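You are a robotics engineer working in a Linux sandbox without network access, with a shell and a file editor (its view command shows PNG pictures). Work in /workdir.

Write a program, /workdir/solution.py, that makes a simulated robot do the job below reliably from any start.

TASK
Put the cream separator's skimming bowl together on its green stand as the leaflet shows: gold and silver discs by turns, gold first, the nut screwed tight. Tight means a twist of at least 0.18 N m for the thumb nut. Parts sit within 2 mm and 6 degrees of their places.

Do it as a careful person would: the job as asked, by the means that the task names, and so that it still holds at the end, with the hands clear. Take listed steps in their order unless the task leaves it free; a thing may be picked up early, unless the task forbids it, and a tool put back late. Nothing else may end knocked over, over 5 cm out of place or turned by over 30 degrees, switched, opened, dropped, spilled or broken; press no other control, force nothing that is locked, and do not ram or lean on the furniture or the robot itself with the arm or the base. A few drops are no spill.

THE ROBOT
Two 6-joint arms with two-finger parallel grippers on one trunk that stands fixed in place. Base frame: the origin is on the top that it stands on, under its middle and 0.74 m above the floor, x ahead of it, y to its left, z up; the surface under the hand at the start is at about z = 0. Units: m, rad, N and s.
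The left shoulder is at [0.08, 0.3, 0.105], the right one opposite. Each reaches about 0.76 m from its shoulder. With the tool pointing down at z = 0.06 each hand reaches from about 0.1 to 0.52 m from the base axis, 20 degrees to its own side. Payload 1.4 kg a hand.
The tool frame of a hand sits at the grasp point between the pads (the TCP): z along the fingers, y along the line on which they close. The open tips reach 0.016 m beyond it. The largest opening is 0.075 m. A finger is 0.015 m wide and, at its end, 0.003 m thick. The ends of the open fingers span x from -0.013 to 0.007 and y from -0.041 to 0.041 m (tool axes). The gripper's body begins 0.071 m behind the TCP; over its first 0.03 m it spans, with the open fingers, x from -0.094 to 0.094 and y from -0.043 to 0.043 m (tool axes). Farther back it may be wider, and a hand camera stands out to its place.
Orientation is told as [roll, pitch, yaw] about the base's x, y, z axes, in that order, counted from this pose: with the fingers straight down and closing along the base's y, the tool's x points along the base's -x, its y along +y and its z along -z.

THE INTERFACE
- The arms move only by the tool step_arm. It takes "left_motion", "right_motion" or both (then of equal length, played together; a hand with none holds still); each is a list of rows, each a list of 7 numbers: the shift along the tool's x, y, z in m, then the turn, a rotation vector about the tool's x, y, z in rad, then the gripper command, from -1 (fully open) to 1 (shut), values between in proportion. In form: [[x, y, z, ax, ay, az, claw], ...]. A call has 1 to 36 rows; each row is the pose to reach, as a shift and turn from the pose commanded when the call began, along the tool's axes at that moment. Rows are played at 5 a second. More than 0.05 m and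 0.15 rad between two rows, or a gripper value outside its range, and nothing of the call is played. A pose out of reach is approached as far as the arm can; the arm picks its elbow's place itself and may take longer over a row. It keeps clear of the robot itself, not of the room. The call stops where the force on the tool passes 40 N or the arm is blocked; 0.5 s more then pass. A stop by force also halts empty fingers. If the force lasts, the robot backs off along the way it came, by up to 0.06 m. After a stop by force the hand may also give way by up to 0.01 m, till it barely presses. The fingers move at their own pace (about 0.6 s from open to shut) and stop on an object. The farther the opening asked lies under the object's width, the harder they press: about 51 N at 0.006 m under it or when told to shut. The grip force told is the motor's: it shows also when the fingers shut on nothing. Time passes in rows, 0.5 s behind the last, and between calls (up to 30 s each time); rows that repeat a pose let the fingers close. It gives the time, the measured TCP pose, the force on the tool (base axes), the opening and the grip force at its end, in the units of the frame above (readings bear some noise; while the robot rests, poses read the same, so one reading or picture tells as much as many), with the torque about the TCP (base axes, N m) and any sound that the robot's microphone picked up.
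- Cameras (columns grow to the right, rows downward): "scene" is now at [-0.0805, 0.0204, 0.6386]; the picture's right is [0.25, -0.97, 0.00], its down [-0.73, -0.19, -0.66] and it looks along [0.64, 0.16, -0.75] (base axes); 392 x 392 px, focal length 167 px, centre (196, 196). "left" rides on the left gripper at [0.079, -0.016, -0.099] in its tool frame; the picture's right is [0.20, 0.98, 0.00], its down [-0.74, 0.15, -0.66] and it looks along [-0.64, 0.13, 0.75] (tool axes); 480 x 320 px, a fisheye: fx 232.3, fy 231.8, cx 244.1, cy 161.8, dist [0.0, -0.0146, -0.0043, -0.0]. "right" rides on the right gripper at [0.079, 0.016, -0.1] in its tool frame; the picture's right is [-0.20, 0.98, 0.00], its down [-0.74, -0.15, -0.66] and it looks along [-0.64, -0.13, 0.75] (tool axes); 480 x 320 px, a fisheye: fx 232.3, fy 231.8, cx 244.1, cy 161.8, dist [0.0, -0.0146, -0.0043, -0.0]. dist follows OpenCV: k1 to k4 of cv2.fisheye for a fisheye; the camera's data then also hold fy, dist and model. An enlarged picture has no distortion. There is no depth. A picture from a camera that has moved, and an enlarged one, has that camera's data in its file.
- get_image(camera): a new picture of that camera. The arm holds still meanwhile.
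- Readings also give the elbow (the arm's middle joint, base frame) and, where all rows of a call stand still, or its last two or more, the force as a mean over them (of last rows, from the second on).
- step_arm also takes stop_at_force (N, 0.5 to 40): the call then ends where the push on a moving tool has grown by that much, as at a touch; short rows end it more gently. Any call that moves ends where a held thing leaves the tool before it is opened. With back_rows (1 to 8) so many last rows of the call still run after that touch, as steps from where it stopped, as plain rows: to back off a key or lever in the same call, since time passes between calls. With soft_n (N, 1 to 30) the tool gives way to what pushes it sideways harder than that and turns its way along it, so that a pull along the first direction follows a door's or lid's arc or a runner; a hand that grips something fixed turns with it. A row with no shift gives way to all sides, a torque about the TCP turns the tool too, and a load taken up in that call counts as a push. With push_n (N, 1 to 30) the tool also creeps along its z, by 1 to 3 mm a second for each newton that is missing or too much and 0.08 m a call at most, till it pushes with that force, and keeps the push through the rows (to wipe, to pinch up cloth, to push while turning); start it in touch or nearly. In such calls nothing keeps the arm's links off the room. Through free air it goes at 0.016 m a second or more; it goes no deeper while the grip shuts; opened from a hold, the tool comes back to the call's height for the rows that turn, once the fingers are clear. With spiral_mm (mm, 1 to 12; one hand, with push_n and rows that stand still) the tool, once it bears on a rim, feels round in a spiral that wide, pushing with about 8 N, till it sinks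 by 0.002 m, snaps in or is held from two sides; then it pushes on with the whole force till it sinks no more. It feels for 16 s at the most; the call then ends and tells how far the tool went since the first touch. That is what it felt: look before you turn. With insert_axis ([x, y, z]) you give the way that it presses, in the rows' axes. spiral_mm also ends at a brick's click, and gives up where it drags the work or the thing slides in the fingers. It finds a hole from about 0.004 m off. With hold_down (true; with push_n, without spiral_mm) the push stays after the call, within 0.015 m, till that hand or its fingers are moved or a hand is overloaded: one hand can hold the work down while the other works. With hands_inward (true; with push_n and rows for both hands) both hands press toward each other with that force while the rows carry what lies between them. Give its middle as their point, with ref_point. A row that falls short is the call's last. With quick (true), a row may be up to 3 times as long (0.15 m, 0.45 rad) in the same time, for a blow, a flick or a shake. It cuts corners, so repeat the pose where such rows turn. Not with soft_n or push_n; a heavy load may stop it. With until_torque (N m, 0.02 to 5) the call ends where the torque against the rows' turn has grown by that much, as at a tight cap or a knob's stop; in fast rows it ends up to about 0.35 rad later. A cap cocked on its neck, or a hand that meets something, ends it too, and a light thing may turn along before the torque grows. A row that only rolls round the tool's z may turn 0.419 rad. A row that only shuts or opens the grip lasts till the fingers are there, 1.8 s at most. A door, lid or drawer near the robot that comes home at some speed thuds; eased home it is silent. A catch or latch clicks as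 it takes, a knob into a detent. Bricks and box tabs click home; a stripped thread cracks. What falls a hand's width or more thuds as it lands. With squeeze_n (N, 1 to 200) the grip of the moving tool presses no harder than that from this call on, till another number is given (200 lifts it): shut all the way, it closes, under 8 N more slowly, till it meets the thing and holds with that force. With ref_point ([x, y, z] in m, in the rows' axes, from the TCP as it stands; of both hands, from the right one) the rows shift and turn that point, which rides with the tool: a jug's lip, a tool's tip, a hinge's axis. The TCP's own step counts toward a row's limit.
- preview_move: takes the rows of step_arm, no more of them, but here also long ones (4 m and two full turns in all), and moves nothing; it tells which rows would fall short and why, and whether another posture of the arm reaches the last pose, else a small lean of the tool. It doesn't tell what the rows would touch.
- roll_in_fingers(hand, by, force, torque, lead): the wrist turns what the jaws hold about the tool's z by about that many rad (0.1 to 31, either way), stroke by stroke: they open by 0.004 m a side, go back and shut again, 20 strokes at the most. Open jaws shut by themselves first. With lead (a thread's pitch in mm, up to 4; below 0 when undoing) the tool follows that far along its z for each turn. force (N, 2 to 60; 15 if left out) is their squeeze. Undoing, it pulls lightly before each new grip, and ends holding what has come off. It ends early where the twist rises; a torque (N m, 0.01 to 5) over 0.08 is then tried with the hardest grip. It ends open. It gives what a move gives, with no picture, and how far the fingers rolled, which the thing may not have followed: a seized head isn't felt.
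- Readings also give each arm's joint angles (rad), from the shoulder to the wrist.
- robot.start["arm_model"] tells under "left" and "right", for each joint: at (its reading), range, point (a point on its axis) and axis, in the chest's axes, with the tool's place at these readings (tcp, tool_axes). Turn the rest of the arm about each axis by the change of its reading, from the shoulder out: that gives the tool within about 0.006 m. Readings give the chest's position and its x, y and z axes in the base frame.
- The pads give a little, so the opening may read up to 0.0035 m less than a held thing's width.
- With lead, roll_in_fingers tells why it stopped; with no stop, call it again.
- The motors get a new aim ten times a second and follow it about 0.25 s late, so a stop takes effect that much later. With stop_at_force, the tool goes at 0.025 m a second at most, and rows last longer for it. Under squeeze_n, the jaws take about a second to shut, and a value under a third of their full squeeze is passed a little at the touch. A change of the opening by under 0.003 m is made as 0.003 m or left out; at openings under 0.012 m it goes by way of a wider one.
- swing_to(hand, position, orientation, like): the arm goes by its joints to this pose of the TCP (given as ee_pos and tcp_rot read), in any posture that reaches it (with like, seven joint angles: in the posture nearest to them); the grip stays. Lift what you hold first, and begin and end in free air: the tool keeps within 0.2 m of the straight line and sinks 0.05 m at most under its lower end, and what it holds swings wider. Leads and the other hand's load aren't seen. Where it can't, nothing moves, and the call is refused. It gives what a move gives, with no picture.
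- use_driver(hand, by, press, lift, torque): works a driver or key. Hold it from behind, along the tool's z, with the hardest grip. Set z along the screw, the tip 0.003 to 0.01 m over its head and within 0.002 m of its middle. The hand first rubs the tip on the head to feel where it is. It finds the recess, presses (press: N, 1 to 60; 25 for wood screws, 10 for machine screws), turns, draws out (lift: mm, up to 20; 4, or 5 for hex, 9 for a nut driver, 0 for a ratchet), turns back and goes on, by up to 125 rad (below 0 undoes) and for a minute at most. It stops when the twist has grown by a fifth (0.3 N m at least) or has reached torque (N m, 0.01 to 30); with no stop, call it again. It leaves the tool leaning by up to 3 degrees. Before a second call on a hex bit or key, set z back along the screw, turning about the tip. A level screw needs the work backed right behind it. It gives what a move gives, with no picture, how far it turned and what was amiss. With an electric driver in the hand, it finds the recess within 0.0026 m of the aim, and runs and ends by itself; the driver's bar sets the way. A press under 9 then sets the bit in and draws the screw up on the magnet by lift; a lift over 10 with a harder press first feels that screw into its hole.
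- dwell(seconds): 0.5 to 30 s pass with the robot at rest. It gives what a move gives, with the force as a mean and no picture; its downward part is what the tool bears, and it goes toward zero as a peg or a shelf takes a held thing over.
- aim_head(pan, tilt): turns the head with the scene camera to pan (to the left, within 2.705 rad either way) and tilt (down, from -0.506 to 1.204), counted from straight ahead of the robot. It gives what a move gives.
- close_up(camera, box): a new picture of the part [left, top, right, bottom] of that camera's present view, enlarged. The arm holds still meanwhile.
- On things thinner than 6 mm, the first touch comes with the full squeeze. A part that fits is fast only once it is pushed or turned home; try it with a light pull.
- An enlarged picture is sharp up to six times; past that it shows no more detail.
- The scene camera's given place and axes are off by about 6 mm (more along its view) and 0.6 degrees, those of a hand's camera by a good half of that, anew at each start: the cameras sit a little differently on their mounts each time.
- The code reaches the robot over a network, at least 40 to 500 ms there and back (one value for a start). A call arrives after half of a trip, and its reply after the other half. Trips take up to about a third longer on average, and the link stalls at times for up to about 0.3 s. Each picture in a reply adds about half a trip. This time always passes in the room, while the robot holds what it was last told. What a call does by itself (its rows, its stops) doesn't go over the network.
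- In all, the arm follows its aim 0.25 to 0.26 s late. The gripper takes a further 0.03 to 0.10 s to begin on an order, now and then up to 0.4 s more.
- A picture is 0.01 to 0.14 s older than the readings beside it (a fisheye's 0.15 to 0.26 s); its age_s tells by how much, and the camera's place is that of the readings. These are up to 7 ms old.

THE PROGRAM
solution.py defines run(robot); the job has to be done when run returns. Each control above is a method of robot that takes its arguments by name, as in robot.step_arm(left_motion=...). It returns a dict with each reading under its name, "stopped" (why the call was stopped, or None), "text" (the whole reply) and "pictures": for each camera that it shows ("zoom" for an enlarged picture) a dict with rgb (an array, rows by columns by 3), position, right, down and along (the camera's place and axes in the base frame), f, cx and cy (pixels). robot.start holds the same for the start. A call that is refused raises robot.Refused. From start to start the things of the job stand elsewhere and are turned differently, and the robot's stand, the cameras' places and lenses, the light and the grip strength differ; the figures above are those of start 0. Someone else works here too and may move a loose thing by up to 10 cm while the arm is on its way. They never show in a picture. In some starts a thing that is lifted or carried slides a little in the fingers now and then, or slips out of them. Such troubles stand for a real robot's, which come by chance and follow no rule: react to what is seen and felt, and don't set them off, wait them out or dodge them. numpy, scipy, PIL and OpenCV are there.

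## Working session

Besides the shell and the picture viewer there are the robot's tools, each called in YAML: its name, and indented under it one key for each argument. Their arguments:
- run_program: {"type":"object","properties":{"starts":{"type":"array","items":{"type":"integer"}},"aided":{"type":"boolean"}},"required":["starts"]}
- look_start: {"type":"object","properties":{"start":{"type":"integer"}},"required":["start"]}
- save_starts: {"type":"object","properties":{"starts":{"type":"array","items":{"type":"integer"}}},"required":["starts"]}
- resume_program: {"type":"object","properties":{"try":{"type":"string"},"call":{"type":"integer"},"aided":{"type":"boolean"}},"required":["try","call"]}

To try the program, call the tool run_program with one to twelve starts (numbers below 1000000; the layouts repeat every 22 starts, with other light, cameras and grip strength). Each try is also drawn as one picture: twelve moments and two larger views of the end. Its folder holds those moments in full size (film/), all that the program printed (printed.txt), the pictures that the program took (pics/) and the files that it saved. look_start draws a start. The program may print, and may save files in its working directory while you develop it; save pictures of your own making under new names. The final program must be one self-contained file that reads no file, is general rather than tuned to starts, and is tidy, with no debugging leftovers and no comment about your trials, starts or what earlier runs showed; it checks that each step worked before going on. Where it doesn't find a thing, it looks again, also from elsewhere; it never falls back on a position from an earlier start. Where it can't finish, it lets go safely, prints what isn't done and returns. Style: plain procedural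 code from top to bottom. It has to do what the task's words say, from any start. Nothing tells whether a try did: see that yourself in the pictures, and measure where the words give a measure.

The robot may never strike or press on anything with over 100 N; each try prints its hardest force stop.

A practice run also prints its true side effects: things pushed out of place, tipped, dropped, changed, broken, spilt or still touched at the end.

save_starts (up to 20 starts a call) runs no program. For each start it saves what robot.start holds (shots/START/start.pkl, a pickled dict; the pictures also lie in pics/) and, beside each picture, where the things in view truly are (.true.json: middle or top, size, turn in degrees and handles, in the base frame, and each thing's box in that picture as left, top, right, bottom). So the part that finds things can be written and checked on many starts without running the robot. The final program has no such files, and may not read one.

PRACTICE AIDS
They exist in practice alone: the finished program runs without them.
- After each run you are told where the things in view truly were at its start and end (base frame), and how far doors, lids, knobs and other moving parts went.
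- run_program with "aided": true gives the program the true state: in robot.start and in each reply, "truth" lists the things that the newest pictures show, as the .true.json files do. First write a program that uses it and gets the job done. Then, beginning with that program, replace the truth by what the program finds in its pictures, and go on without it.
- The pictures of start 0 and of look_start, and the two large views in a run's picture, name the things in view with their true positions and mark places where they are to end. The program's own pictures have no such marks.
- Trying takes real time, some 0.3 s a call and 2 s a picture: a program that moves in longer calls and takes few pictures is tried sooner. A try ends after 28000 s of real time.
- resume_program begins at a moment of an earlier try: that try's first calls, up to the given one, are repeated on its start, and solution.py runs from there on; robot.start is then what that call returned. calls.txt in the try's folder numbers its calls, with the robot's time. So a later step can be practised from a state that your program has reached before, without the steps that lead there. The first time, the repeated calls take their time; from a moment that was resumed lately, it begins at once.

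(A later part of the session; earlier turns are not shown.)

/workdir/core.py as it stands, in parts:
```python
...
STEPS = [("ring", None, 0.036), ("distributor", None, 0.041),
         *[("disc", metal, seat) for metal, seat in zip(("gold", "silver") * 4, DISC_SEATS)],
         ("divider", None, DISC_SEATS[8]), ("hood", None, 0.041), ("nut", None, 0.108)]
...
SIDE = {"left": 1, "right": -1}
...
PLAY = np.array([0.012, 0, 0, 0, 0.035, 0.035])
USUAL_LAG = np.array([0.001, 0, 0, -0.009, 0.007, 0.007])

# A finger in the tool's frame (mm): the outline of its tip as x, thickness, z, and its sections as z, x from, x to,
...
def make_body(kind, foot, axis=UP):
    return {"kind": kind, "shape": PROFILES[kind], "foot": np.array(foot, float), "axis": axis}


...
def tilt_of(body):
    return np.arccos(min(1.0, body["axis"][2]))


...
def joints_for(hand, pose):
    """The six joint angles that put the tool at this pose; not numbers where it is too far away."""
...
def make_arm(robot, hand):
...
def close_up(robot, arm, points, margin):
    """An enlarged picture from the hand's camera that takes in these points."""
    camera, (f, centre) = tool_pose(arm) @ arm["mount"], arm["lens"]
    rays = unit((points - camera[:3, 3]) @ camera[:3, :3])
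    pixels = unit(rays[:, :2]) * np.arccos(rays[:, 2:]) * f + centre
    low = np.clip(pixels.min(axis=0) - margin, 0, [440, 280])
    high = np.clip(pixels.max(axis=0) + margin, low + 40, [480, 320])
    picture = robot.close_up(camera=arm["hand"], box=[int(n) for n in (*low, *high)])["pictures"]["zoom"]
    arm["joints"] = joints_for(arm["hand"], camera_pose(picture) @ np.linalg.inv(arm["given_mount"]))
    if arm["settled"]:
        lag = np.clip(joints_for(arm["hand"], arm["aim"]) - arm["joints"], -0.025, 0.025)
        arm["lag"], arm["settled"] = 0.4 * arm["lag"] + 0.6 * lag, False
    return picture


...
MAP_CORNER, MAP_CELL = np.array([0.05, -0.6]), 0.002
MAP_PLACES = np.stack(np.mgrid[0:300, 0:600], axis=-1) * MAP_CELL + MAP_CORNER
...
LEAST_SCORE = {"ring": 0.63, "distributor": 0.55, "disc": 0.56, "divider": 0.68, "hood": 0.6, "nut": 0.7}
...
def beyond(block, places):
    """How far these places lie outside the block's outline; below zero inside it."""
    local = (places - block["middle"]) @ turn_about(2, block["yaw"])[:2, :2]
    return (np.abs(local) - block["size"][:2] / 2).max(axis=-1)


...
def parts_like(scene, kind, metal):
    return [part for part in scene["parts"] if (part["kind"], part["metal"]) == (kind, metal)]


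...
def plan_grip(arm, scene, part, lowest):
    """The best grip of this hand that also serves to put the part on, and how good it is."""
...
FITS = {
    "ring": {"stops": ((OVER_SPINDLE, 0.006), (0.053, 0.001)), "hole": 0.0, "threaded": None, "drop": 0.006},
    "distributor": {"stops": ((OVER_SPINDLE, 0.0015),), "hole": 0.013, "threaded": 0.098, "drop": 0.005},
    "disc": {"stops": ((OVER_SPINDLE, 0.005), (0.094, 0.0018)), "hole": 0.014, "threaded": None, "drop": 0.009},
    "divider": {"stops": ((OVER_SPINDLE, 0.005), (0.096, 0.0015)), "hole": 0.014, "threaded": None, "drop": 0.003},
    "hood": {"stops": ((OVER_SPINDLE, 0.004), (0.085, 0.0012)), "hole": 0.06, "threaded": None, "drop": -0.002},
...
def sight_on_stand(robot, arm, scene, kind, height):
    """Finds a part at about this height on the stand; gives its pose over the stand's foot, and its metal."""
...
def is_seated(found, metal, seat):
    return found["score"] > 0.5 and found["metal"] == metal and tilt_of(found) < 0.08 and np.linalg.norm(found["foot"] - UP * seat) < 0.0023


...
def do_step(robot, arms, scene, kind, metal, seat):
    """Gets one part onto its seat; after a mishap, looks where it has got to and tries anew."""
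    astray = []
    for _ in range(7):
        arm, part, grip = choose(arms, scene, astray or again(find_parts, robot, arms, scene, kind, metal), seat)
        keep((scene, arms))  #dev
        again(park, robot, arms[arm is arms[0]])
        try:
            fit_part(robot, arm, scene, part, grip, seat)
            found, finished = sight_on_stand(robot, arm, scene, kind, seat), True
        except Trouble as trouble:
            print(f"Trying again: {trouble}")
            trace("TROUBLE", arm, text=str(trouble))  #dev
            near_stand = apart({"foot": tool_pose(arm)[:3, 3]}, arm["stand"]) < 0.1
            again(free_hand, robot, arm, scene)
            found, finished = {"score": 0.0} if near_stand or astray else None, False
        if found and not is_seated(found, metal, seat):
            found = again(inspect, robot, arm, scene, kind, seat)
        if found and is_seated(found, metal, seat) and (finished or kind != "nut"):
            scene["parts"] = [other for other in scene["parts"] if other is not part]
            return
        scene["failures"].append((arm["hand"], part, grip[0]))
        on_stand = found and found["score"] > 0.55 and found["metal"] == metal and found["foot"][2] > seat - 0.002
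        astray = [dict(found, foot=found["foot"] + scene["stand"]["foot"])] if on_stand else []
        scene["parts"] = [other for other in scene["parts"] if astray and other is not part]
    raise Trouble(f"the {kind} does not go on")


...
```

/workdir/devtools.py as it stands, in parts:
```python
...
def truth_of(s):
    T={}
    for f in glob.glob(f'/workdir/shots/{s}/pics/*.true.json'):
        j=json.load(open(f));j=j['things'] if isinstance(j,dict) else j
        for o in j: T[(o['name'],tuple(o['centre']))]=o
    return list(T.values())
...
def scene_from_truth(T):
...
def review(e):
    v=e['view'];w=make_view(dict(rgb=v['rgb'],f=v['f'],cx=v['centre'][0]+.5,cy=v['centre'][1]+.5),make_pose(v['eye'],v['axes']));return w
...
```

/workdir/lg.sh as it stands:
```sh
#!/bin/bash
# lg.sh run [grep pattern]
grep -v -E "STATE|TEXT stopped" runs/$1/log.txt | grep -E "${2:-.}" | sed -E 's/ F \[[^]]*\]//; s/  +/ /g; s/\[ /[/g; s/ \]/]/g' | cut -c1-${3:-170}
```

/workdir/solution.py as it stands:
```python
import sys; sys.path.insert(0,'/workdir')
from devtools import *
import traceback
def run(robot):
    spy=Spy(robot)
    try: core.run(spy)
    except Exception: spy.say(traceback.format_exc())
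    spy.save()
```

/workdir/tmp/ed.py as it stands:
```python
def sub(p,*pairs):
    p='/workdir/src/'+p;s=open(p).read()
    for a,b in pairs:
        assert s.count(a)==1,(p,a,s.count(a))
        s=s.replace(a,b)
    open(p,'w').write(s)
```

```bash
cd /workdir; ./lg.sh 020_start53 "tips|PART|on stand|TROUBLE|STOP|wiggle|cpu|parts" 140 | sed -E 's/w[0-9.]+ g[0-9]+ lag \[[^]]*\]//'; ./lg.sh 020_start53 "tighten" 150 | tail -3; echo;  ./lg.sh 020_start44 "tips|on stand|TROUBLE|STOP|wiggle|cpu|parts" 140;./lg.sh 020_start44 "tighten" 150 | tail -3
```

```text
[1 0.0] v0 tips L score 95.3 shift [-1.2 0.8 2.6]
[3 5.5] v1 tips L score 97.7 shift [-1.3 0.8 2.7]
[5 11.7] v2 tips R score 92.3 shift [4.4 3.3 -2.2]
[7 17.2] v3 tips R score 96.2 shift [4.3 3.3 -2.2]
[15 24.5] v4 parts
[15 24.5] PART L  kind ring None foot [282.2 -219.6 17.] tilt 0.0 grip [-66.9 45. 0.5 -29.6] merit 3.3
[40 84.5] v14 on stand L ring 0.70 stand 0.76 foot [0.7 -0.8 -0.6] tilt [0.2 -0.2] metal None
[40 84.5] PART L  kind distributor None foot [323.8 -130.6 8.] tilt 0.0 grip [-58.5 30. 18. 0.] merit 2.0
[56 114.4] v19 on stand L distributor 0.82 stand 0.74 foot [0.1 -0.2 0.6] tilt [-0.5 0.3] metal None
[56 114.4] PART L  kind disc gold foot [463.4 202.5 18.] tilt 0.0 grip [-13.6 25. -5. 0.] merit 2.0
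[71 142.9] v24 on stand L disc 0.74 stand 0.77 foot [0. -0. -0.1] tilt [-0.5 0.2] metal gold
[71 142.9] PART L  kind disc silver foot [374.9 203.4 18.] tilt 0.0 grip [-17.1 25. -5. 0.] merit 2.0
[86 171.4] v29 on stand L disc 0.79 stand 0.68 foot [-0.5 0.8 0.5] tilt [-0.1 -0.4] metal silver
[86 171.4] PART L  kind disc gold foot [375.1 292.4 18.] tilt 0.0 grip [-1.4 30. -5. 0.] merit 2.0
[101 200.9] v34 on stand L disc 0.71 stand 0.65 foot [0.5 0.3 -0.2] tilt [0.2 -0.5] metal gold
[101 200.9] PART L  kind disc silver foot [464.8 291.8 18.] tilt 0.0 grip [8.8 25. -5. 0.] merit 2.0
[116 229.4] v39 on stand L disc 0.76 stand 0.69 foot [-0.3 0.8 0.5] tilt [-0. -0.4] metal silver
[116 229.4] PART L  kind disc gold foot [286.1 293.3 18.] tilt 0.0 grip [28.3 25. -5. 0.] merit 1.9
[131 257.5] v44 on stand L disc 0.68 stand 0.65 foot [0.5 0. 0.] tilt [0.1 -0.2] metal gold
[131 257.5] PART L  kind disc silver foot [285.8 204.3 18.] tilt 0.0 grip [-3. 25. -5. 0.] merit 1.9
[146 284.7] v49 on stand L disc 0.77 stand 0.67 foot [0.7 -0.1 0.3] tilt [-0.8 -0.1] metal silver
[146 284.7] PART L  kind disc gold foot [242.7 -146.5 8.] tilt 0.0 grip [-107.7 25. 0. 0.] merit 1.0
[161 313.5] v54 on stand L disc 0.67 stand 0.63 foot [1.2 0.2 -0.2] tilt [-0.1 -0.2] metal gold
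[161 313.5] PART L  kind disc silver foot [301.4 -53.9 0.] tilt 0.0 grip [-55.7 25. 0. 0.] merit 1.1
[176 339.1] v59 on stand L disc 0.77 stand 0.66 foot [0.8 0.5 0.1] tilt [-0.8 -0.3] metal silver
[176 339.1] PART R  kind divider None foot [460.8 -131.8 18.] tilt 0.0 grip [22.8 30. 16. 0.] merit 1.9
[198 381.0] v67 on stand R divider 0.84 stand 0.71 foot [-0. 0.2 0.1] tilt [0.7 0.5] metal None
[198 381.0] PART R  kind hood None foot [499.8 -234.3 8.] tilt 0.0 grip [8.5 30. 14. 0.] merit 1.9
[217 413.0] v74 on stand R hood 0.84 stand 0.90 foot [-0.2 0.1 -0.1] tilt [0. -0.] metal None
[217 413.0] PART R  kind nut None foot [340.3 -300.1 8.] tilt 0.0 grip [-0. 40. 3. 0.] merit 4.1
[230 437.2] v79 on stand R nut 0.89 stand 0.81 foot [0.2 -0.3 0.4] tilt [0. -0.] metal None
[238 460.6] v80 on stand R nut 0.86 stand 0.86 foot [-0. -0. 0.1] tilt [0.2 -0.2] metal None
[249 496.7] v81 on stand R nut 0.87 stand 0.85 foot [-0. -0. 0.] tilt [0.2 -0.1] metal None
[260 531.8] v82 on stand R nut 0.88 stand 0.86 foot [0. 0. -0.] tilt [0.1 -0.2] metal None
[271 568.7] v83 on stand R nut 0.82 stand 0.82 foot [0.1 0.2 -0.1] tilt [0.1 -0.5] metal None
[284 586.9] v84 on stand R nut 0.77 stand 0.79 foot [0.2 -0.3 -0.1] tilt [-0. -0.] metal None
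[285 593.3] cpu 64.6
[279 581.1] tighten R w28.2 g61 lag [1. -1.9 -1.7] aim 51.3 yaw 52.8 nut ([0.108, 0.122], -79.0, 0.04, 0.4)
[280 582.3] tighten R w28.2 g60 lag [0.8 -2. -1.7] aim 49.7 yaw 51.6 nut ([0.108, 0.122], -80.0, -0.02, 0.58)
[281 583.6] tighten R w28.2 g60 lag [0.8 -2.1 -1.7] aim 49.2 yaw 51.0 nut ([0.108, 0.122], -80.0, -0.01, 0.52)

[1 0.0] v0 tips L score 96.5 shift [-2.4 3.9 -2.7]
[3 4.9] v1 tips L score 94.1 shift [-2.5 3.9 -2.7]
[5 10.4] v2 tips R score 89.7 shift [-3. -1.8 4.7]
[7 15.4] v3 tips R score 95.1 shift [-3. -1.8 4.3]
[15 22.2] v4 parts
[36 66.4] v12 on stand L ring 0.76 stand 0.82 foot [0.9 -0.1 -0.5] tilt [0.1 -0.1] metal None
[52 91.8] v17 on stand L distributor 0.83 stand 0.74 foot [0.6 0.1 0.4] tilt [-0.5 0.3] metal None
[67 115.5] v22 on stand L disc 0.79 stand 0.76 foot [0.2 0.5 -0.] tilt [-0.3 -0.1] metal gold
[82 140.6] v27 on stand L disc 0.79 stand 0.73 foot [-0.1 0.1 0.4] tilt [0.1 -0.4] metal silver
[97 164.6] v32 on stand L disc 0.71 stand 0.67 foot [0.8 -0. 0.] tilt [-0.5 -0.2] metal gold
[112 187.6] v37 on stand L disc 0.76 stand 0.68 foot [-0.8 0.8 0.8] tilt [-0. -0.4] metal silver
[127 211.7] v42 on stand L disc 0.68 stand 0.69 foot [0.5 0.6 -0.1] tilt [-0.1 -0.5] metal gold
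[142 237.3] v47 on stand L disc 0.77 stand 0.67 foot [-0.2 0.5 0.4] tilt [-0.2 -0.6] metal silver
[159 263.1] v53 on stand L disc 0.66 stand 0.74 foot [-0.3 0.7 -0.] tilt [0.1 -0.2] metal gold
[174 284.6] v58 on stand L disc 0.74 stand 0.73 foot [-0.7 0.3 0.4] tilt [-0. -0.7] metal silver
[189 305.6] v63 on stand L divider 0.82 stand 0.67 foot [-0.4 0.5 -0.1] tilt [0.3 -0.] metal None
[219 343.8] TROUBLE L w62.6 g31 lag [7.2 -3.6 7.5] text the hood does not come in line with the spindle
[226 356.4] v77 on stand L hood 0.52 stand 0.87 foot [1.2 -1.2 -25.5] tilt [3.1 4.] metal None
[234 364.0] v78 parts nut 0.83 hood 0.64 stand 0.00
[249 390.5] v83 on stand L hood 0.84 stand 0.84 foot [0.1 -0.1 0.1] tilt [-0.1 -0.] metal None
[262 410.8] v88 on stand L nut 0.91 stand 0.81 foot [-0.1 -0.2 0.] tilt [-0.6 -0.] metal None
[270 437.3] v89 on stand L nut 0.91 stand 0.75 foot [-0.7 0. -0.] tilt [-0.5 0.2] metal None
[281 475.5] v90 on stand L nut 0.92 stand 0.74 foot [-0.7 -0. 0.1] tilt [-0.5 0.4] metal None
[292 512.2] v91 on stand L nut 0.83 stand 0.74 foot [-0.6 0. -0.] tilt [-0.5 0.4] metal None
[294 520.8] STOPPED stopped in row 14 (left hand): the torque grew by the amount asked; the commanded pose is now the measured one
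[295 520.8] v92 on stand L nut 0.89 stand 0.74 foot [-0.6 0. -0.2] tilt [-0.6 0.2] metal None
[319 546.3] v93 on stand L nut 0.75 stand 0.78 foot [-0.1 -0.3 -0.7] tilt [0.1 -0.1] metal None
[320 550.8] cpu 72.0
[314 541.7] tighten L w28.1 g51 lag [-2.1 0.9 -0.6] aim -30.5 yaw -27.2 nut ([0.108, 0.122], 171.0, 0.5, 0.02)
[315 542.7] tighten L w28.1 g51 lag [-2.1 1.1 -0.6] aim -31.1 yaw -27.6 nut ([0.108, 0.122], 170.0, 0.47, 0.02)
[316 543.7] tighten L w28.1 g51 lag [-2.3 0.9 -0.5] aim -32.0 yaw -28.7 nut ([0.108, 0.122], 169.0, 0.52, 0.02)
```

```bash
cd /workdir; ./lg.sh 020_start44 "." 170 | awk '/kind hood/{f=1} /kind nut/{f=0} f'
```

```text
[189 305.6] PART L w37.1 g0 lag [-1.3 0. 0.7] kind hood None foot [466.8 -206. 8.] tilt 0.0 grip [-51.2 50. 14. 0.] merit 1.6
[191 309.9] v64 sight L hood 0.86 d [-11.9 -4.7 4.5] ax [-0.2 0.4]
[193 313.7] v65 sight L hood 0.89 d [-0.9 -0.8 1.1] ax [-0.3 0.4]
[193 313.7] miss L w74.9 g0 lag [1.7 -2.3 5.8] miss [-0.4 -0.9]
[194 315.3] down L w74.9 g0 lag [1.4 -2.9 5.4] err [0.9 0.5 0.2 1.7 -0.4 -1.1]
[195 316.7] shut L w62.6 g30 lag [-0.2 -0.5 0.8]
[198 322.0] v66 both L hood 0.83 stand 0.74 d [4.5 3.3 0.7] ax [-0.5 0.1]
[198 322.0] line up L w62.6 g31 lag [6.8 -5.2 7.8] miss [-7.5 0.7 124.] tilt [2.3 -0.6] foot [24.3 -0. 23.]
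[200 323.9] v67 both L hood 0.83 stand 0.76 d [0.2 -0.6 0.] ax [-0.4 0.1]
[200 323.9] line up L w62.6 g31 lag [7.5 -4. 7.8] miss [-3.7 1.8 126.] tilt [1.3 -0.5] foot [24.3 -0. 22.9]
[202 325.8] v68 both L hood 0.80 stand 0.75 d [1. -0.8 0.3] ax [-0.3 0.1]
[202 325.8] line up L w62.6 g30 lag [7.3 -3.4 7.4] miss [-3.1 1. 126.9] tilt [1.1 -0.4] foot [24.3 -0. 22.9]
[204 328.3] v69 both L hood 0.84 stand 0.74 d [0.8 -0.5 -0.9] ax [0. 0.1]
[204 328.3] line up L w62.6 g30 lag [7.6 -3.9 6.6] miss [-3.9 1.6 84.] tilt [0.6 -0.5] foot [24.3 -0.1 22.9]
[206 330.3] v70 both L hood 0.83 stand 0.74 d [-0.2 -0.1 -0.1] ax [-0.1 0.1]
[206 330.3] line up L w62.6 g31 lag [7.3 -3.8 6.1] miss [-2.1 1.1 83.2] tilt [0.8 -0.1] foot [24.3 -0.1 22.9]
[208 332.2] v71 both L hood 0.84 stand 0.76 d [0.3 -0.5 0.2] ax [-0. 0.1]
[208 332.2] line up L w62.6 g31 lag [7.7 -3.6 8.3] miss [-2.9 1.1 80.4] tilt [0.9 -0.4] foot [24.3 -0.1 22.9]
[210 334.1] v72 both L hood 0.83 stand 0.73 d [0.2 -0.2 0.1] ax [-0.1 0.2]
[210 334.1] line up L w62.6 g31 lag [7. -4.2 7.1] miss [-1.4 1.2 83.2] tilt [0.8 -0.3] foot [24.3 -0.1 22.9]
[212 336.1] v73 both L hood 0.84 stand 0.75 d [0.1 -0.4 -0.4] ax [-0.1 0.1]
[212 336.1] line up L w62.6 g30 lag [7.2 -3.9 7.8] miss [-2.1 1. 82.4] tilt [0.7 -0.4] foot [24.3 -0.1 22.9]
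[214 338.0] v74 both L hood 0.85 stand 0.75 d [0.2 -0.5 0.4] ax [-0.1 0.1]
[214 338.0] line up L w62.6 g30 lag [7.4 -3.3 7.3] miss [-2.3 0.7 82.6] tilt [0.7 -0.3] foot [24.3 -0. 22.9]
[216 339.9] v75 both L hood 0.83 stand 0.74 d [0.4 0.1 -0.1] ax [-0.2 0.1]
[216 339.9] line up L w62.6 g31 lag [7.8 -3.8 7.2] miss [-2.7 0.8 82.8] tilt [0.8 -0.3] foot [24.3 -0.1 22.9]
[218 341.8] v76 both L hood 0.83 stand 0.74 d [0.3 -0.2 0.1] ax [-0.1 0.1]
[218 341.8] line up L w62.6 g30 lag [7.5 -3.9 6.6] miss [-2.2 1.2 83.] tilt [0.7 -0.2] foot [24.3 -0.1 22.9]
[219 343.8] TROUBLE L w62.6 g31 lag [7.2 -3.6 7.5] text the hood does not come in line with the spindle
[226 356.4] v77 on stand L hood 0.52 stand 0.87 foot [1.2 -1.2 -25.5] tilt [3.1 4.] metal None
[234 364.0] v78 parts nut 0.83 hood 0.64 stand 0.00
[234 364.0] PART L w72.7 g0 lag [0.7 -0.9 0.4] kind hood None foot [300.4 113.3 0.] tilt 0.0 grip [-37.8 25. 14. 0.] merit 2.1
[236 372.4] v79 sight L hood 0.78 d [0. 7.6 -0.] ax [0.2 -0.1]
[238 376.0] v80 sight L hood 0.85 d [-1.3 -0.2 -0.2] ax [0.3 -0.1]
[238 376.0] miss L w72.7 g0 lag [1.1 -1.9 -0.3] miss [-0.8 -0.2]
[239 377.8] down L w72.7 g0 lag [1.3 -0.7 -0.] err [-0.4 -1.2 0.1 5.3 -3.4 6.2]
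[240 379.0] shut L w62.6 g31 lag [0.9 -0.7 0.3]
[243 383.2] v81 both L hood 0.83 stand 0.77 d [0.4 -0.2 -0.3] ax [-0.5 0.4]
[243 383.2] line up L w62.6 g31 lag [4.3 -1.3 1.5] miss [-0.7 -0.6 131.5] tilt [0.8 -0.2] foot [7.9 0. 30.2]
[245 385.8] v82 both L hood 0.84 stand 0.75 d [0.8 -0.4 -0.1] ax [-0.5 0.3]
[245 385.8] line up L w62.6 g30 lag [4.2 -2.7 3.5] miss [-0.2 1. 82.8] tilt [0.7 -0.3] foot [7.8 0. 30.3]
[246 388.3] lowered L w62.6 g31 lag [4.2 -0.4 0.5] err [-0.3 -1.7 2.]
[249 390.5] v83 on stand L hood 0.84 stand 0.84 foot [0.1 -0.1 0.1] tilt [-0.1 -0.] metal None
```

```bash
cd /workdir; cat > tmp/r4.py <<'E'
import sys; sys.path.insert(0,'/workdir')
from devtools import *
import core,collections
RUNS=('019_start30','019_start34','020_start53','020_start44')
lags=collections.defaultdict(list)
for run in RUNS:
  L=pickle.load(open(f'runs/{run}/log.pkl','rb'))['views']
  for i,e in enumerate(L):
    if e['tag'] in('both','sight'):
        a=e['arm'];lags[e['tag'],e['bodies'][0]['kind']].append(joints_for(a['hand'],a['aim'])-a['joints'])
for k in sorted(lags): print(k,(np.min(lags[k],0)*1e3).round(),(np.max(lags[k],0)*1e3).round())
core.trace=lambda *a,**k:0
R=collections.defaultdict(list)
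for run in RUNS:
  L=pickle.load(open(f'runs/{run}/log.pkl','rb'))['views']
  ok=[e for e in L if e['tag']=='on stand' and e['bodies'][0]['score']>.55][:12]
  first=[e for e in L if e['tag']=='both'][0]
  for n,e in enumerate([first]+ok):
    kind,metal,seat=STEPS[n];v=review(e);core.look=lambda *a:v
    st=e['bodies'][1]
    f=core.sight_on_stand(None,dict(stand=make_body('stand',st['foot'],st['axis'])),dict(placed=[(k,s) for k,_,s in STEPS[:n]]),kind,seat)
    R[kind].append((round(f['score'],2),int(round((f['foot'][2]-seat)*1e3)),int(np.degrees(tilt_of(f))),bool(is_seated(f,metal,seat)),bool(f['score']>.55 and f['metal']==metal and f['foot'][2]>seat-.002)))
for k in R: print(k,sorted(R[k])[::-1][:6], sum(r[3] for r in R[k]), sum(r[4] for r in R[k]))
E
python tmp/r4.py
```

```text
('both', 'disc') [ -6.  -8. -10. -20.   2.   2.] [ 3.  6.  7.  1.  9. 10.]
('both', 'distributor') [  0.  -6. -11. -12.   4.   4.] [ 4. -1.  3. -5. 11.  9.]
('both', 'divider') [ -6. -10.  -7. -16.   3.   2.] [3. 2. 9. 0. 8. 9.]
('both', 'hood') [ -6. -12.  -7. -43.   0.   2.] [  3.   6.   5. -20.   9.  10.]
('both', 'nut') [ -6.  -3. -10. -22.   1.   5.] [ 2.  7.  7. -8.  8. 10.]
('both', 'ring') [ -2.  -2. -11. -12.   3.   4.] [ 5.  5.  3. -1. 11. 10.]
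('sight', 'disc') [ -7.  -5. -15. -16.  -1.   0.] [ 4. 10.  8.  3. 11. 13.]
('sight', 'distributor') [ -3.  -4. -31. -12.   2.   4.] [ 4. 15.  4.  5. 10.  9.]
('sight', 'divider') [ -3.  -4.  -4. -11.   2.   3.] [ 3.  6.  4. -3. 10. 10.]
('sight', 'hood') [ -5.  -5. -14. -11.   2.   1.] [2. 8. 5. 0. 9. 8.]
('sight', 'nut') [ -4.  -2. -15. -21.   2.   3.] [ 3.  9.  6. -2.  8.  7.]
('sight', 'ring') [ -2.  -1. -14. -13.   4.   4.] [ 2. 11.  3. -0. 10. 10.]
ring [(0.54, 80, 16, False, False), (0.48, -7, 1, False, False), (0.43, 0, 13, False, False), (0.35, 9, 7, False, False)] 0 0
distributor [(0.48, 54, 3, False, False), (0.47, 54, 13, False, False), (0.46, 60, 5, False, False), (0.44, 64, 9, False, False)] 0 0
disc [(0.85, -3, 0, False, False), (0.82, -3, 0, False, False), (0.81, -10, 3, False, False), (0.81, -14, 3, False, False), (0.8, -3, 0, False, False), (0.78, -3, 0, False, False)] 0 0
divider [(0.72, -16, 2, False, False), (0.68, -19, 2, False, False), (0.67, -16, 1, False, False), (0.54, -3, 1, False, False)] 0 0
hood [(0.49, 76, 8, False, False), (0.48, 79, 15, False, False), (0.41, 89, 11, False, False), (0.32, 86, 12, False, False)] 0 0
nut [(0.64, -11, 24, False, False), (0.58, 3, 16, False, True), (0.54, -2, 16, False, False), (0.47, -6, 3, False, False)] 0 1
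```

```bash
cd /workdir; python - <<'E'
import sys;sys.path.insert(0,'/workdir/tmp')
from ed import sub
sub('a_head.py',('''USUAL_LAG = np.array([0.001, 0, 0, -0.009, 0.007, 0.007])
''','''
# How far the joints come to rest short of their aim: as a rule, and at the most under a load.
USUAL_LAG = np.array([0.001, 0, 0, -0.009, 0.007, 0.007])
MOST_LAG = np.array([0.025, 0.025, 0.03, 0.07, 0.03, 0.025])
'''))
sub('d_look.py',('-0.025, 0.025)','-MOST_LAG, MOST_LAG)'))
sub('h_run.py',('found["score"] > 0.55 and found["metal"]','found["score"] > LEAST_SCORE[kind] and found["metal"]'))
E
python build.py; cat > tmp/pl.py <<'E'
import sys;sys.path.insert(0,'/workdir')
from devtools import *
import core
from multiprocessing import Pool
core.trace=lambda *a,**k:0
class R: pass
def job(s):
    r=R();r.start=pickle.load(open(f'shots/{s}/start.pkl','rb'));arms=[make_arm(r,h) for h in SIDE]
    S=scene_from_truth(truth_of(s));S.update(failures=[],placed=[])
    room=np.ones(MAP_PLACES.shape[:2],np.uint8)
    for o in truth_of(s):
        if o['name']=='wash pan' or 'leaflet' in o['name']: room[beyond(dict(middle=np.array(o['centre'][:2]),yaw=np.radians(o['yaw']),size=np.array(o['size'])),MAP_PLACES)<0]=0
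    S['room']=np.minimum(cv2.distanceTransform(room,cv2.DIST_L2,5)*MAP_CELL,1)
    for p in S['parts']:p['metal']=p['colour']
    o=[]
    for kind,metal,seat in STEPS:
        plans=[(*plan_grip(a,S,p,seat+FITS[kind]['drop']),a,p) for p in parts_like(S,kind,metal) for a in arms]
        if not plans: o.append(f'{kind[:3]}:none');continue
        g,m,a,p=max(plans,key=lambda x:x[1]);S['parts']=[q for q in S['parts'] if q is not p]
        if m<1 or kind=='nut' and m<3.5 or kind=='ring' and m<3: o.append(f"{kind[:4]}:{a['hand'][0]}{m:.1f}/{np.degrees(g[1]):.0f}")
    return f"{s} stand {S['stand']['foot'][:2].round(2)} "+' '.join(o)
if __name__=='__main__':
    with Pool(2) as p: print('\n'.join(p.map(job,range(20))))
E
python tmp/pl.py
```

```text
0 stand [0.44 0.14] 
1 stand [0.37 0.04] 
2 stand [0.4  0.05] 
3 stand [0.42 0.06] disc:l1.0/20
4 stand [0.36 0.04] 
5 stand [0.38 0.03] 
6 stand [0.42 0.03] 
7 stand [0.42 0.08] 
8 stand [0.38 0.04] disc:l0.1/35
9 stand [0.43 0.02] disc:l1.0/25
10 stand [0.41 0.05] 
11 stand [0.41 0.03] 
12 stand [0.39 0.01] disc:l0.7/25
13 stand [0.41 0.03] 
14 stand [0.43 0.03] 
15 stand [0.38 0.04] 
16 stand [0.42 0.07] 
17 stand [0.44 0.08] 
18 stand [0.41 0.04] disc:l1.0/20
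19 stand [0.4  0.03] 
```

run_program:
  starts: [25,40,48,51]
  aided: true

```text
start 25: the program ran to its end; ended at 519 s after 277 calls; force stops 0; side effects: none; picture: runs/021_start25/film.png
truly, at the start (base frame, m): bowl stand middle [0.42, 0.065, 0.061], turned -98.0 degrees; rubber ring middle [0.287, -0.214, 0.02], turned -90.0 degrees; distributor middle [0.286, -0.048, 0.029], turned -54.0 degrees; studded disc middle [0.243, 0.318, 0.016], turned -93.0 degrees; plain disc middle [0.377, 0.213, 0.026], turned -50.0 degrees; studded disc middle [0.467, 0.213, 0.026], turned -10.0 degrees; plain disc middle [0.287, 0.213, 0.026], turned 30.0 degrees; studded disc middle [0.221, -0.142, 0.012], turned 30.0 degrees; plain disc middle [0.504, 0.317, 0.016], turned 40.0 degrees; studded disc middle [0.377, 0.303, 0.026], turned 150.0 degrees; plain disc middle [0.377, -0.124, 0.026], turned -170.0 degrees; dividing disc middle [0.474, -0.187, 0.023], turned -86.0 degrees; bowl hood middle [0.493, -0.353, 0.038], turned 65.0 degrees; thumb nut middle [0.401, -0.29, 0.015], turned -1.0 degrees; disc board middle [0.377, 0.258, 0.019], turned -90.0 degrees; hood board middle [0.377, -0.21, 0.019], turned -90.0 degrees
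truly, at the end (base frame, m): bowl stand middle [0.42, 0.065, 0.061], turned -98.0 degrees; studded disc middle [0.421, 0.066, 0.073], turned 130.0 degrees; plain disc middle [0.42, 0.065, 0.055], turned -66.0 degrees; studded disc middle [0.421, 0.065, 0.052], turned -33.0 degrees; plain disc middle [0.42, 0.065, 0.069], turned 99.0 degrees; plain disc middle [0.421, 0.066, 0.076], turned 5.0 degrees; studded disc middle [0.421, 0.066, 0.059], turned 105.0 degrees; bowl hood middle [0.42, 0.065, 0.074], turned 116.0 degrees; thumb nut middle [0.42, 0.065, 0.115], turned 12.0 degrees; green t-shirt middle [0.442, 0.52, 0.038], its own corners (two of the hem, then the upper outer ends) [[0.372, 0.52, 0.006], [0.429, 0.519, 0.005], [0.47, 0.426, 0.005], [0.382, 0.602, 0.009]], the middle of its top edge [0.534, 0.513, 0.006], 21% lying open; wash pan middle [0.435, 0.516, 0.038], turned -90.0 degrees; disc board middle [0.377, 0.258, 0.019], turned -90.0 degrees; hood board middle [0.377, -0.21, 0.019], turned -90.0 degrees
The bowl is together and its nut is tight.

start 40: the program ran to its end; ended at 547 s after 301 calls; force stops 0; side effects: none; picture: runs/021_start40/film.png
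truly, at the start (base frame, m): bowl stand middle [0.407, 0.045, 0.061], turned -89.0 degrees; rubber ring middle [0.287, -0.214, 0.02], turned -90.0 degrees; distributor middle [0.388, -0.194, 0.037], turned -2.0 degrees; studded disc middle [0.241, 0.322, 0.016], turned 170.0 degrees; plain disc middle [0.369, 0.215, 0.026], turned -50.0 degrees; studded disc middle [0.457, 0.16, 0.014], turned -90.0 degrees; plain disc middle [0.279, 0.216, 0.026], turned 30.0 degrees; studded disc middle [0.265, -0.058, 0.008], turned -30.0 degrees; plain disc middle [0.46, 0.305, 0.026], turned 110.0 degrees; studded disc middle [0.37, 0.305, 0.026], turned 150.0 degrees; plain disc middle [0.377, -0.124, 0.026], turned -170.0 degrees; dividing disc middle [0.467, -0.124, 0.033], turned -90.0 degrees; bowl hood middle [0.509, -0.277, 0.042], turned 159.0 degrees; thumb nut middle [0.382, -0.274, 0.015], turned -23.0 degrees; disc board middle [0.369, 0.26, 0.019], turned -90.0 degrees; hood board middle [0.377, -0.21, 0.019], turned -90.0 degrees
truly, at the end (base frame, m): bowl stand middle [0.407, 0.045, 0.061], turned -90.0 degrees; studded disc middle [0.407, 0.045, 0.073], turned 29.0 degrees; plain disc middle [0.407, 0.046, 0.062], turned -71.0 degrees; studded disc middle [0.407, 0.046, 0.059], turned -67.0 degrees; plain disc middle [0.408, 0.045, 0.076], turned -11.0 degrees; plain disc middle [0.408, 0.045, 0.069], turned 63.0 degrees; studded disc middle [0.407, 0.046, 0.052], turned 114.0 degrees; dividing disc middle [0.407, 0.045, 0.087], turned -78.0 degrees; bowl hood middle [0.407, 0.045, 0.074], turned -161.0 degrees; thumb nut middle [0.407, 0.045, 0.115], turned -15.0 degrees; green t-shirt middle [0.442, 0.518, 0.038], its own corners (two of the hem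, then the upper outer ends) [[0.372, 0.519, 0.006], [0.429, 0.518, 0.005], [0.469, 0.424, 0.005], [0.382, 0.6, 0.009]], the middle of its top edge [0.534, 0.512, 0.006], 21% lying open; wash pan middle [0.435, 0.515, 0.038], turned -90.0 degrees; disc board middle [0.37, 0.26, 0.019], turned -90.0 degrees; hood board middle [0.377, -0.211, 0.019], turned -90.0 degrees
Trying again: a pose was out of reach
The bowl is together and its nut is tight.

start 48: the program ran to its end; ended at 712 s after 312 calls; force stops 0; side effects: none; picture: runs/021_start48/film.png
truly, at the start (base frame, m): bowl stand middle [0.357, 0.035, 0.061], turned -143.0 degrees; rubber ring middle [0.287, -0.214, 0.02], turned -90.0 degrees; distributor middle [0.423, -0.206, 0.037], turned 165.0 degrees; studded disc middle [0.28, 0.306, 0.026], turned -96.0 degrees; plain disc middle [0.36, 0.207, 0.026], turned -56.0 degrees; studded disc middle [0.45, 0.199, 0.026], turned -16.0 degrees; plain disc middle [0.271, 0.216, 0.026], turned 24.0 degrees; studded disc middle [0.22, -0.124, 0.012], turned 138.0 degrees; plain disc middle [0.459, 0.288, 0.026], turned 104.0 degrees; studded disc middle [0.369, 0.297, 0.026], turned 144.0 degrees; plain disc middle [0.377, -0.124, 0.026], turned -170.0 degrees; dividing disc middle [0.467, -0.124, 0.033], turned -90.0 degrees; bowl hood middle [0.474, -0.321, 0.042], turned 62.0 degrees; thumb nut middle [0.347, -0.295, 0.015], turned -90.0 degrees; disc board middle [0.365, 0.252, 0.019], turned -96.0 degrees; hood board middle [0.377, -0.21, 0.019], turned -90.0 degrees
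truly, at the end (base frame, m): bowl stand middle [0.357, 0.035, 0.061], turned -143.0 degrees; rubber ring middle [0.357, 0.035, 0.038], turned -69.0 degrees; studded disc middle [0.357, 0.035, 0.066], turned -167.0 degrees; plain disc middle [0.357, 0.035, 0.062], turned -80.0 degrees; studded disc middle [0.357, 0.035, 0.059], turned -43.0 degrees; plain disc middle [0.356, 0.035, 0.076], turned -16.0 degrees; plain disc middle [0.357, 0.035, 0.055], turned 64.0 degrees; studded disc middle [0.357, 0.035, 0.052], turned 103.0 degrees; bowl hood middle [0.357, 0.034, 0.074], turned 108.0 degrees; thumb nut middle [0.357, 0.035, 0.115], turned -72.0 degrees; green t-shirt middle [0.442, 0.518, 0.038], its own corners (two of the hem, then the upper outer ends) [[0.372, 0.519, 0.006], [0.429, 0.518, 0.005], [0.469, 0.424, 0.005], [0.382, 0.6, 0.009]], the middle of its top edge [0.534, 0.512, 0.006], 21% lying open; wash pan middle [0.435, 0.515, 0.038], turned -90.0 degrees; disc board middle [0.365, 0.252, 0.019], turned -96.0 degrees; hood board middle [0.377, -0.21, 0.019], turned -90.0 degrees
Trying again: the nut is not between the fingers
The bowl is together and its nut is tight.

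start 51: the program ran to its end; ended at 566 s after 298 calls; force stops 0; side effects: none; picture: runs/021_start51/film.png
truly, at the start (base frame, m): bowl stand middle [0.422, 0.079, 0.061], turned -103.0 degrees; rubber ring middle [0.265, -0.175, 0.02], turned -89.0 degrees; distributor middle [0.462, -0.174, 0.037], turned -109.0 degrees; studded disc middle [0.225, 0.363, 0.014], turned -128.0 degrees; plain disc middle [0.368, 0.258, 0.026], turned -46.0 degrees; studded disc middle [0.458, 0.264, 0.026], turned -6.0 degrees; plain disc middle [0.284, 0.188, 0.012], turned 26.0 degrees; studded disc middle [0.22, -0.029, 0.012], turned -147.0 degrees; plain disc middle [0.452, 0.354, 0.026], turned 114.0 degrees; studded disc middle [0.362, 0.348, 0.026], turned 154.0 degrees; plain disc middle [0.319, -0.122, 0.016], turned -43.0 degrees; dividing disc middle [0.444, -0.083, 0.033], turned -89.0 degrees; bowl hood middle [0.241, -0.271, 0.042], turned 15.0 degrees; thumb nut middle [0.356, -0.243, 0.015], turned 132.0 degrees; disc board middle [0.365, 0.303, 0.019], turned -86.0 degrees; hood board middle [0.355, -0.17, 0.019], turned -89.0 degrees
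truly, at the end (base frame, m): bowl stand middle [0.423, 0.079, 0.061], turned -102.0 degrees; rubber ring middle [0.424, 0.08, 0.038], turned -60.0 degrees; studded disc middle [0.424, 0.08, 0.073], turned 93.0 degrees; plain disc middle [0.424, 0.079, 0.062], turned -69.0 degrees; studded disc middle [0.424, 0.079, 0.059], turned -33.0 degrees; plain disc middle [0.424, 0.08, 0.069], turned 82.0 degrees; plain disc middle [0.424, 0.08, 0.055], turned 75.0 degrees; studded disc middle [0.424, 0.079, 0.052], turned 113.0 degrees; dividing disc middle [0.424, 0.079, 0.087], turned -66.0 degrees; bowl hood middle [0.424, 0.079, 0.074], turned 53.0 degrees; thumb nut middle [0.423, 0.079, 0.115], turned 129.0 degrees; green t-shirt middle [0.442, 0.568, 0.038], its own corners (two of the hem, then the upper outer ends) [[0.372, 0.569, 0.006], [0.429, 0.568, 0.005], [0.469, 0.474, 0.005], [0.382, 0.65, 0.009]], the middle of its top edge [0.534, 0.562, 0.006], 21% lying open; wash pan middle [0.435, 0.565, 0.038], turned -90.0 degrees; disc board middle [0.365, 0.303, 0.019], turned -86.0 degrees; hood board middle [0.355, -0.17, 0.019], turned -89.0 degrees
Trying again: stopped in row 4 (left hand): the held thing left the tool; the commanded pose is now the measured one
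The bowl is together and its nut is tight.
```

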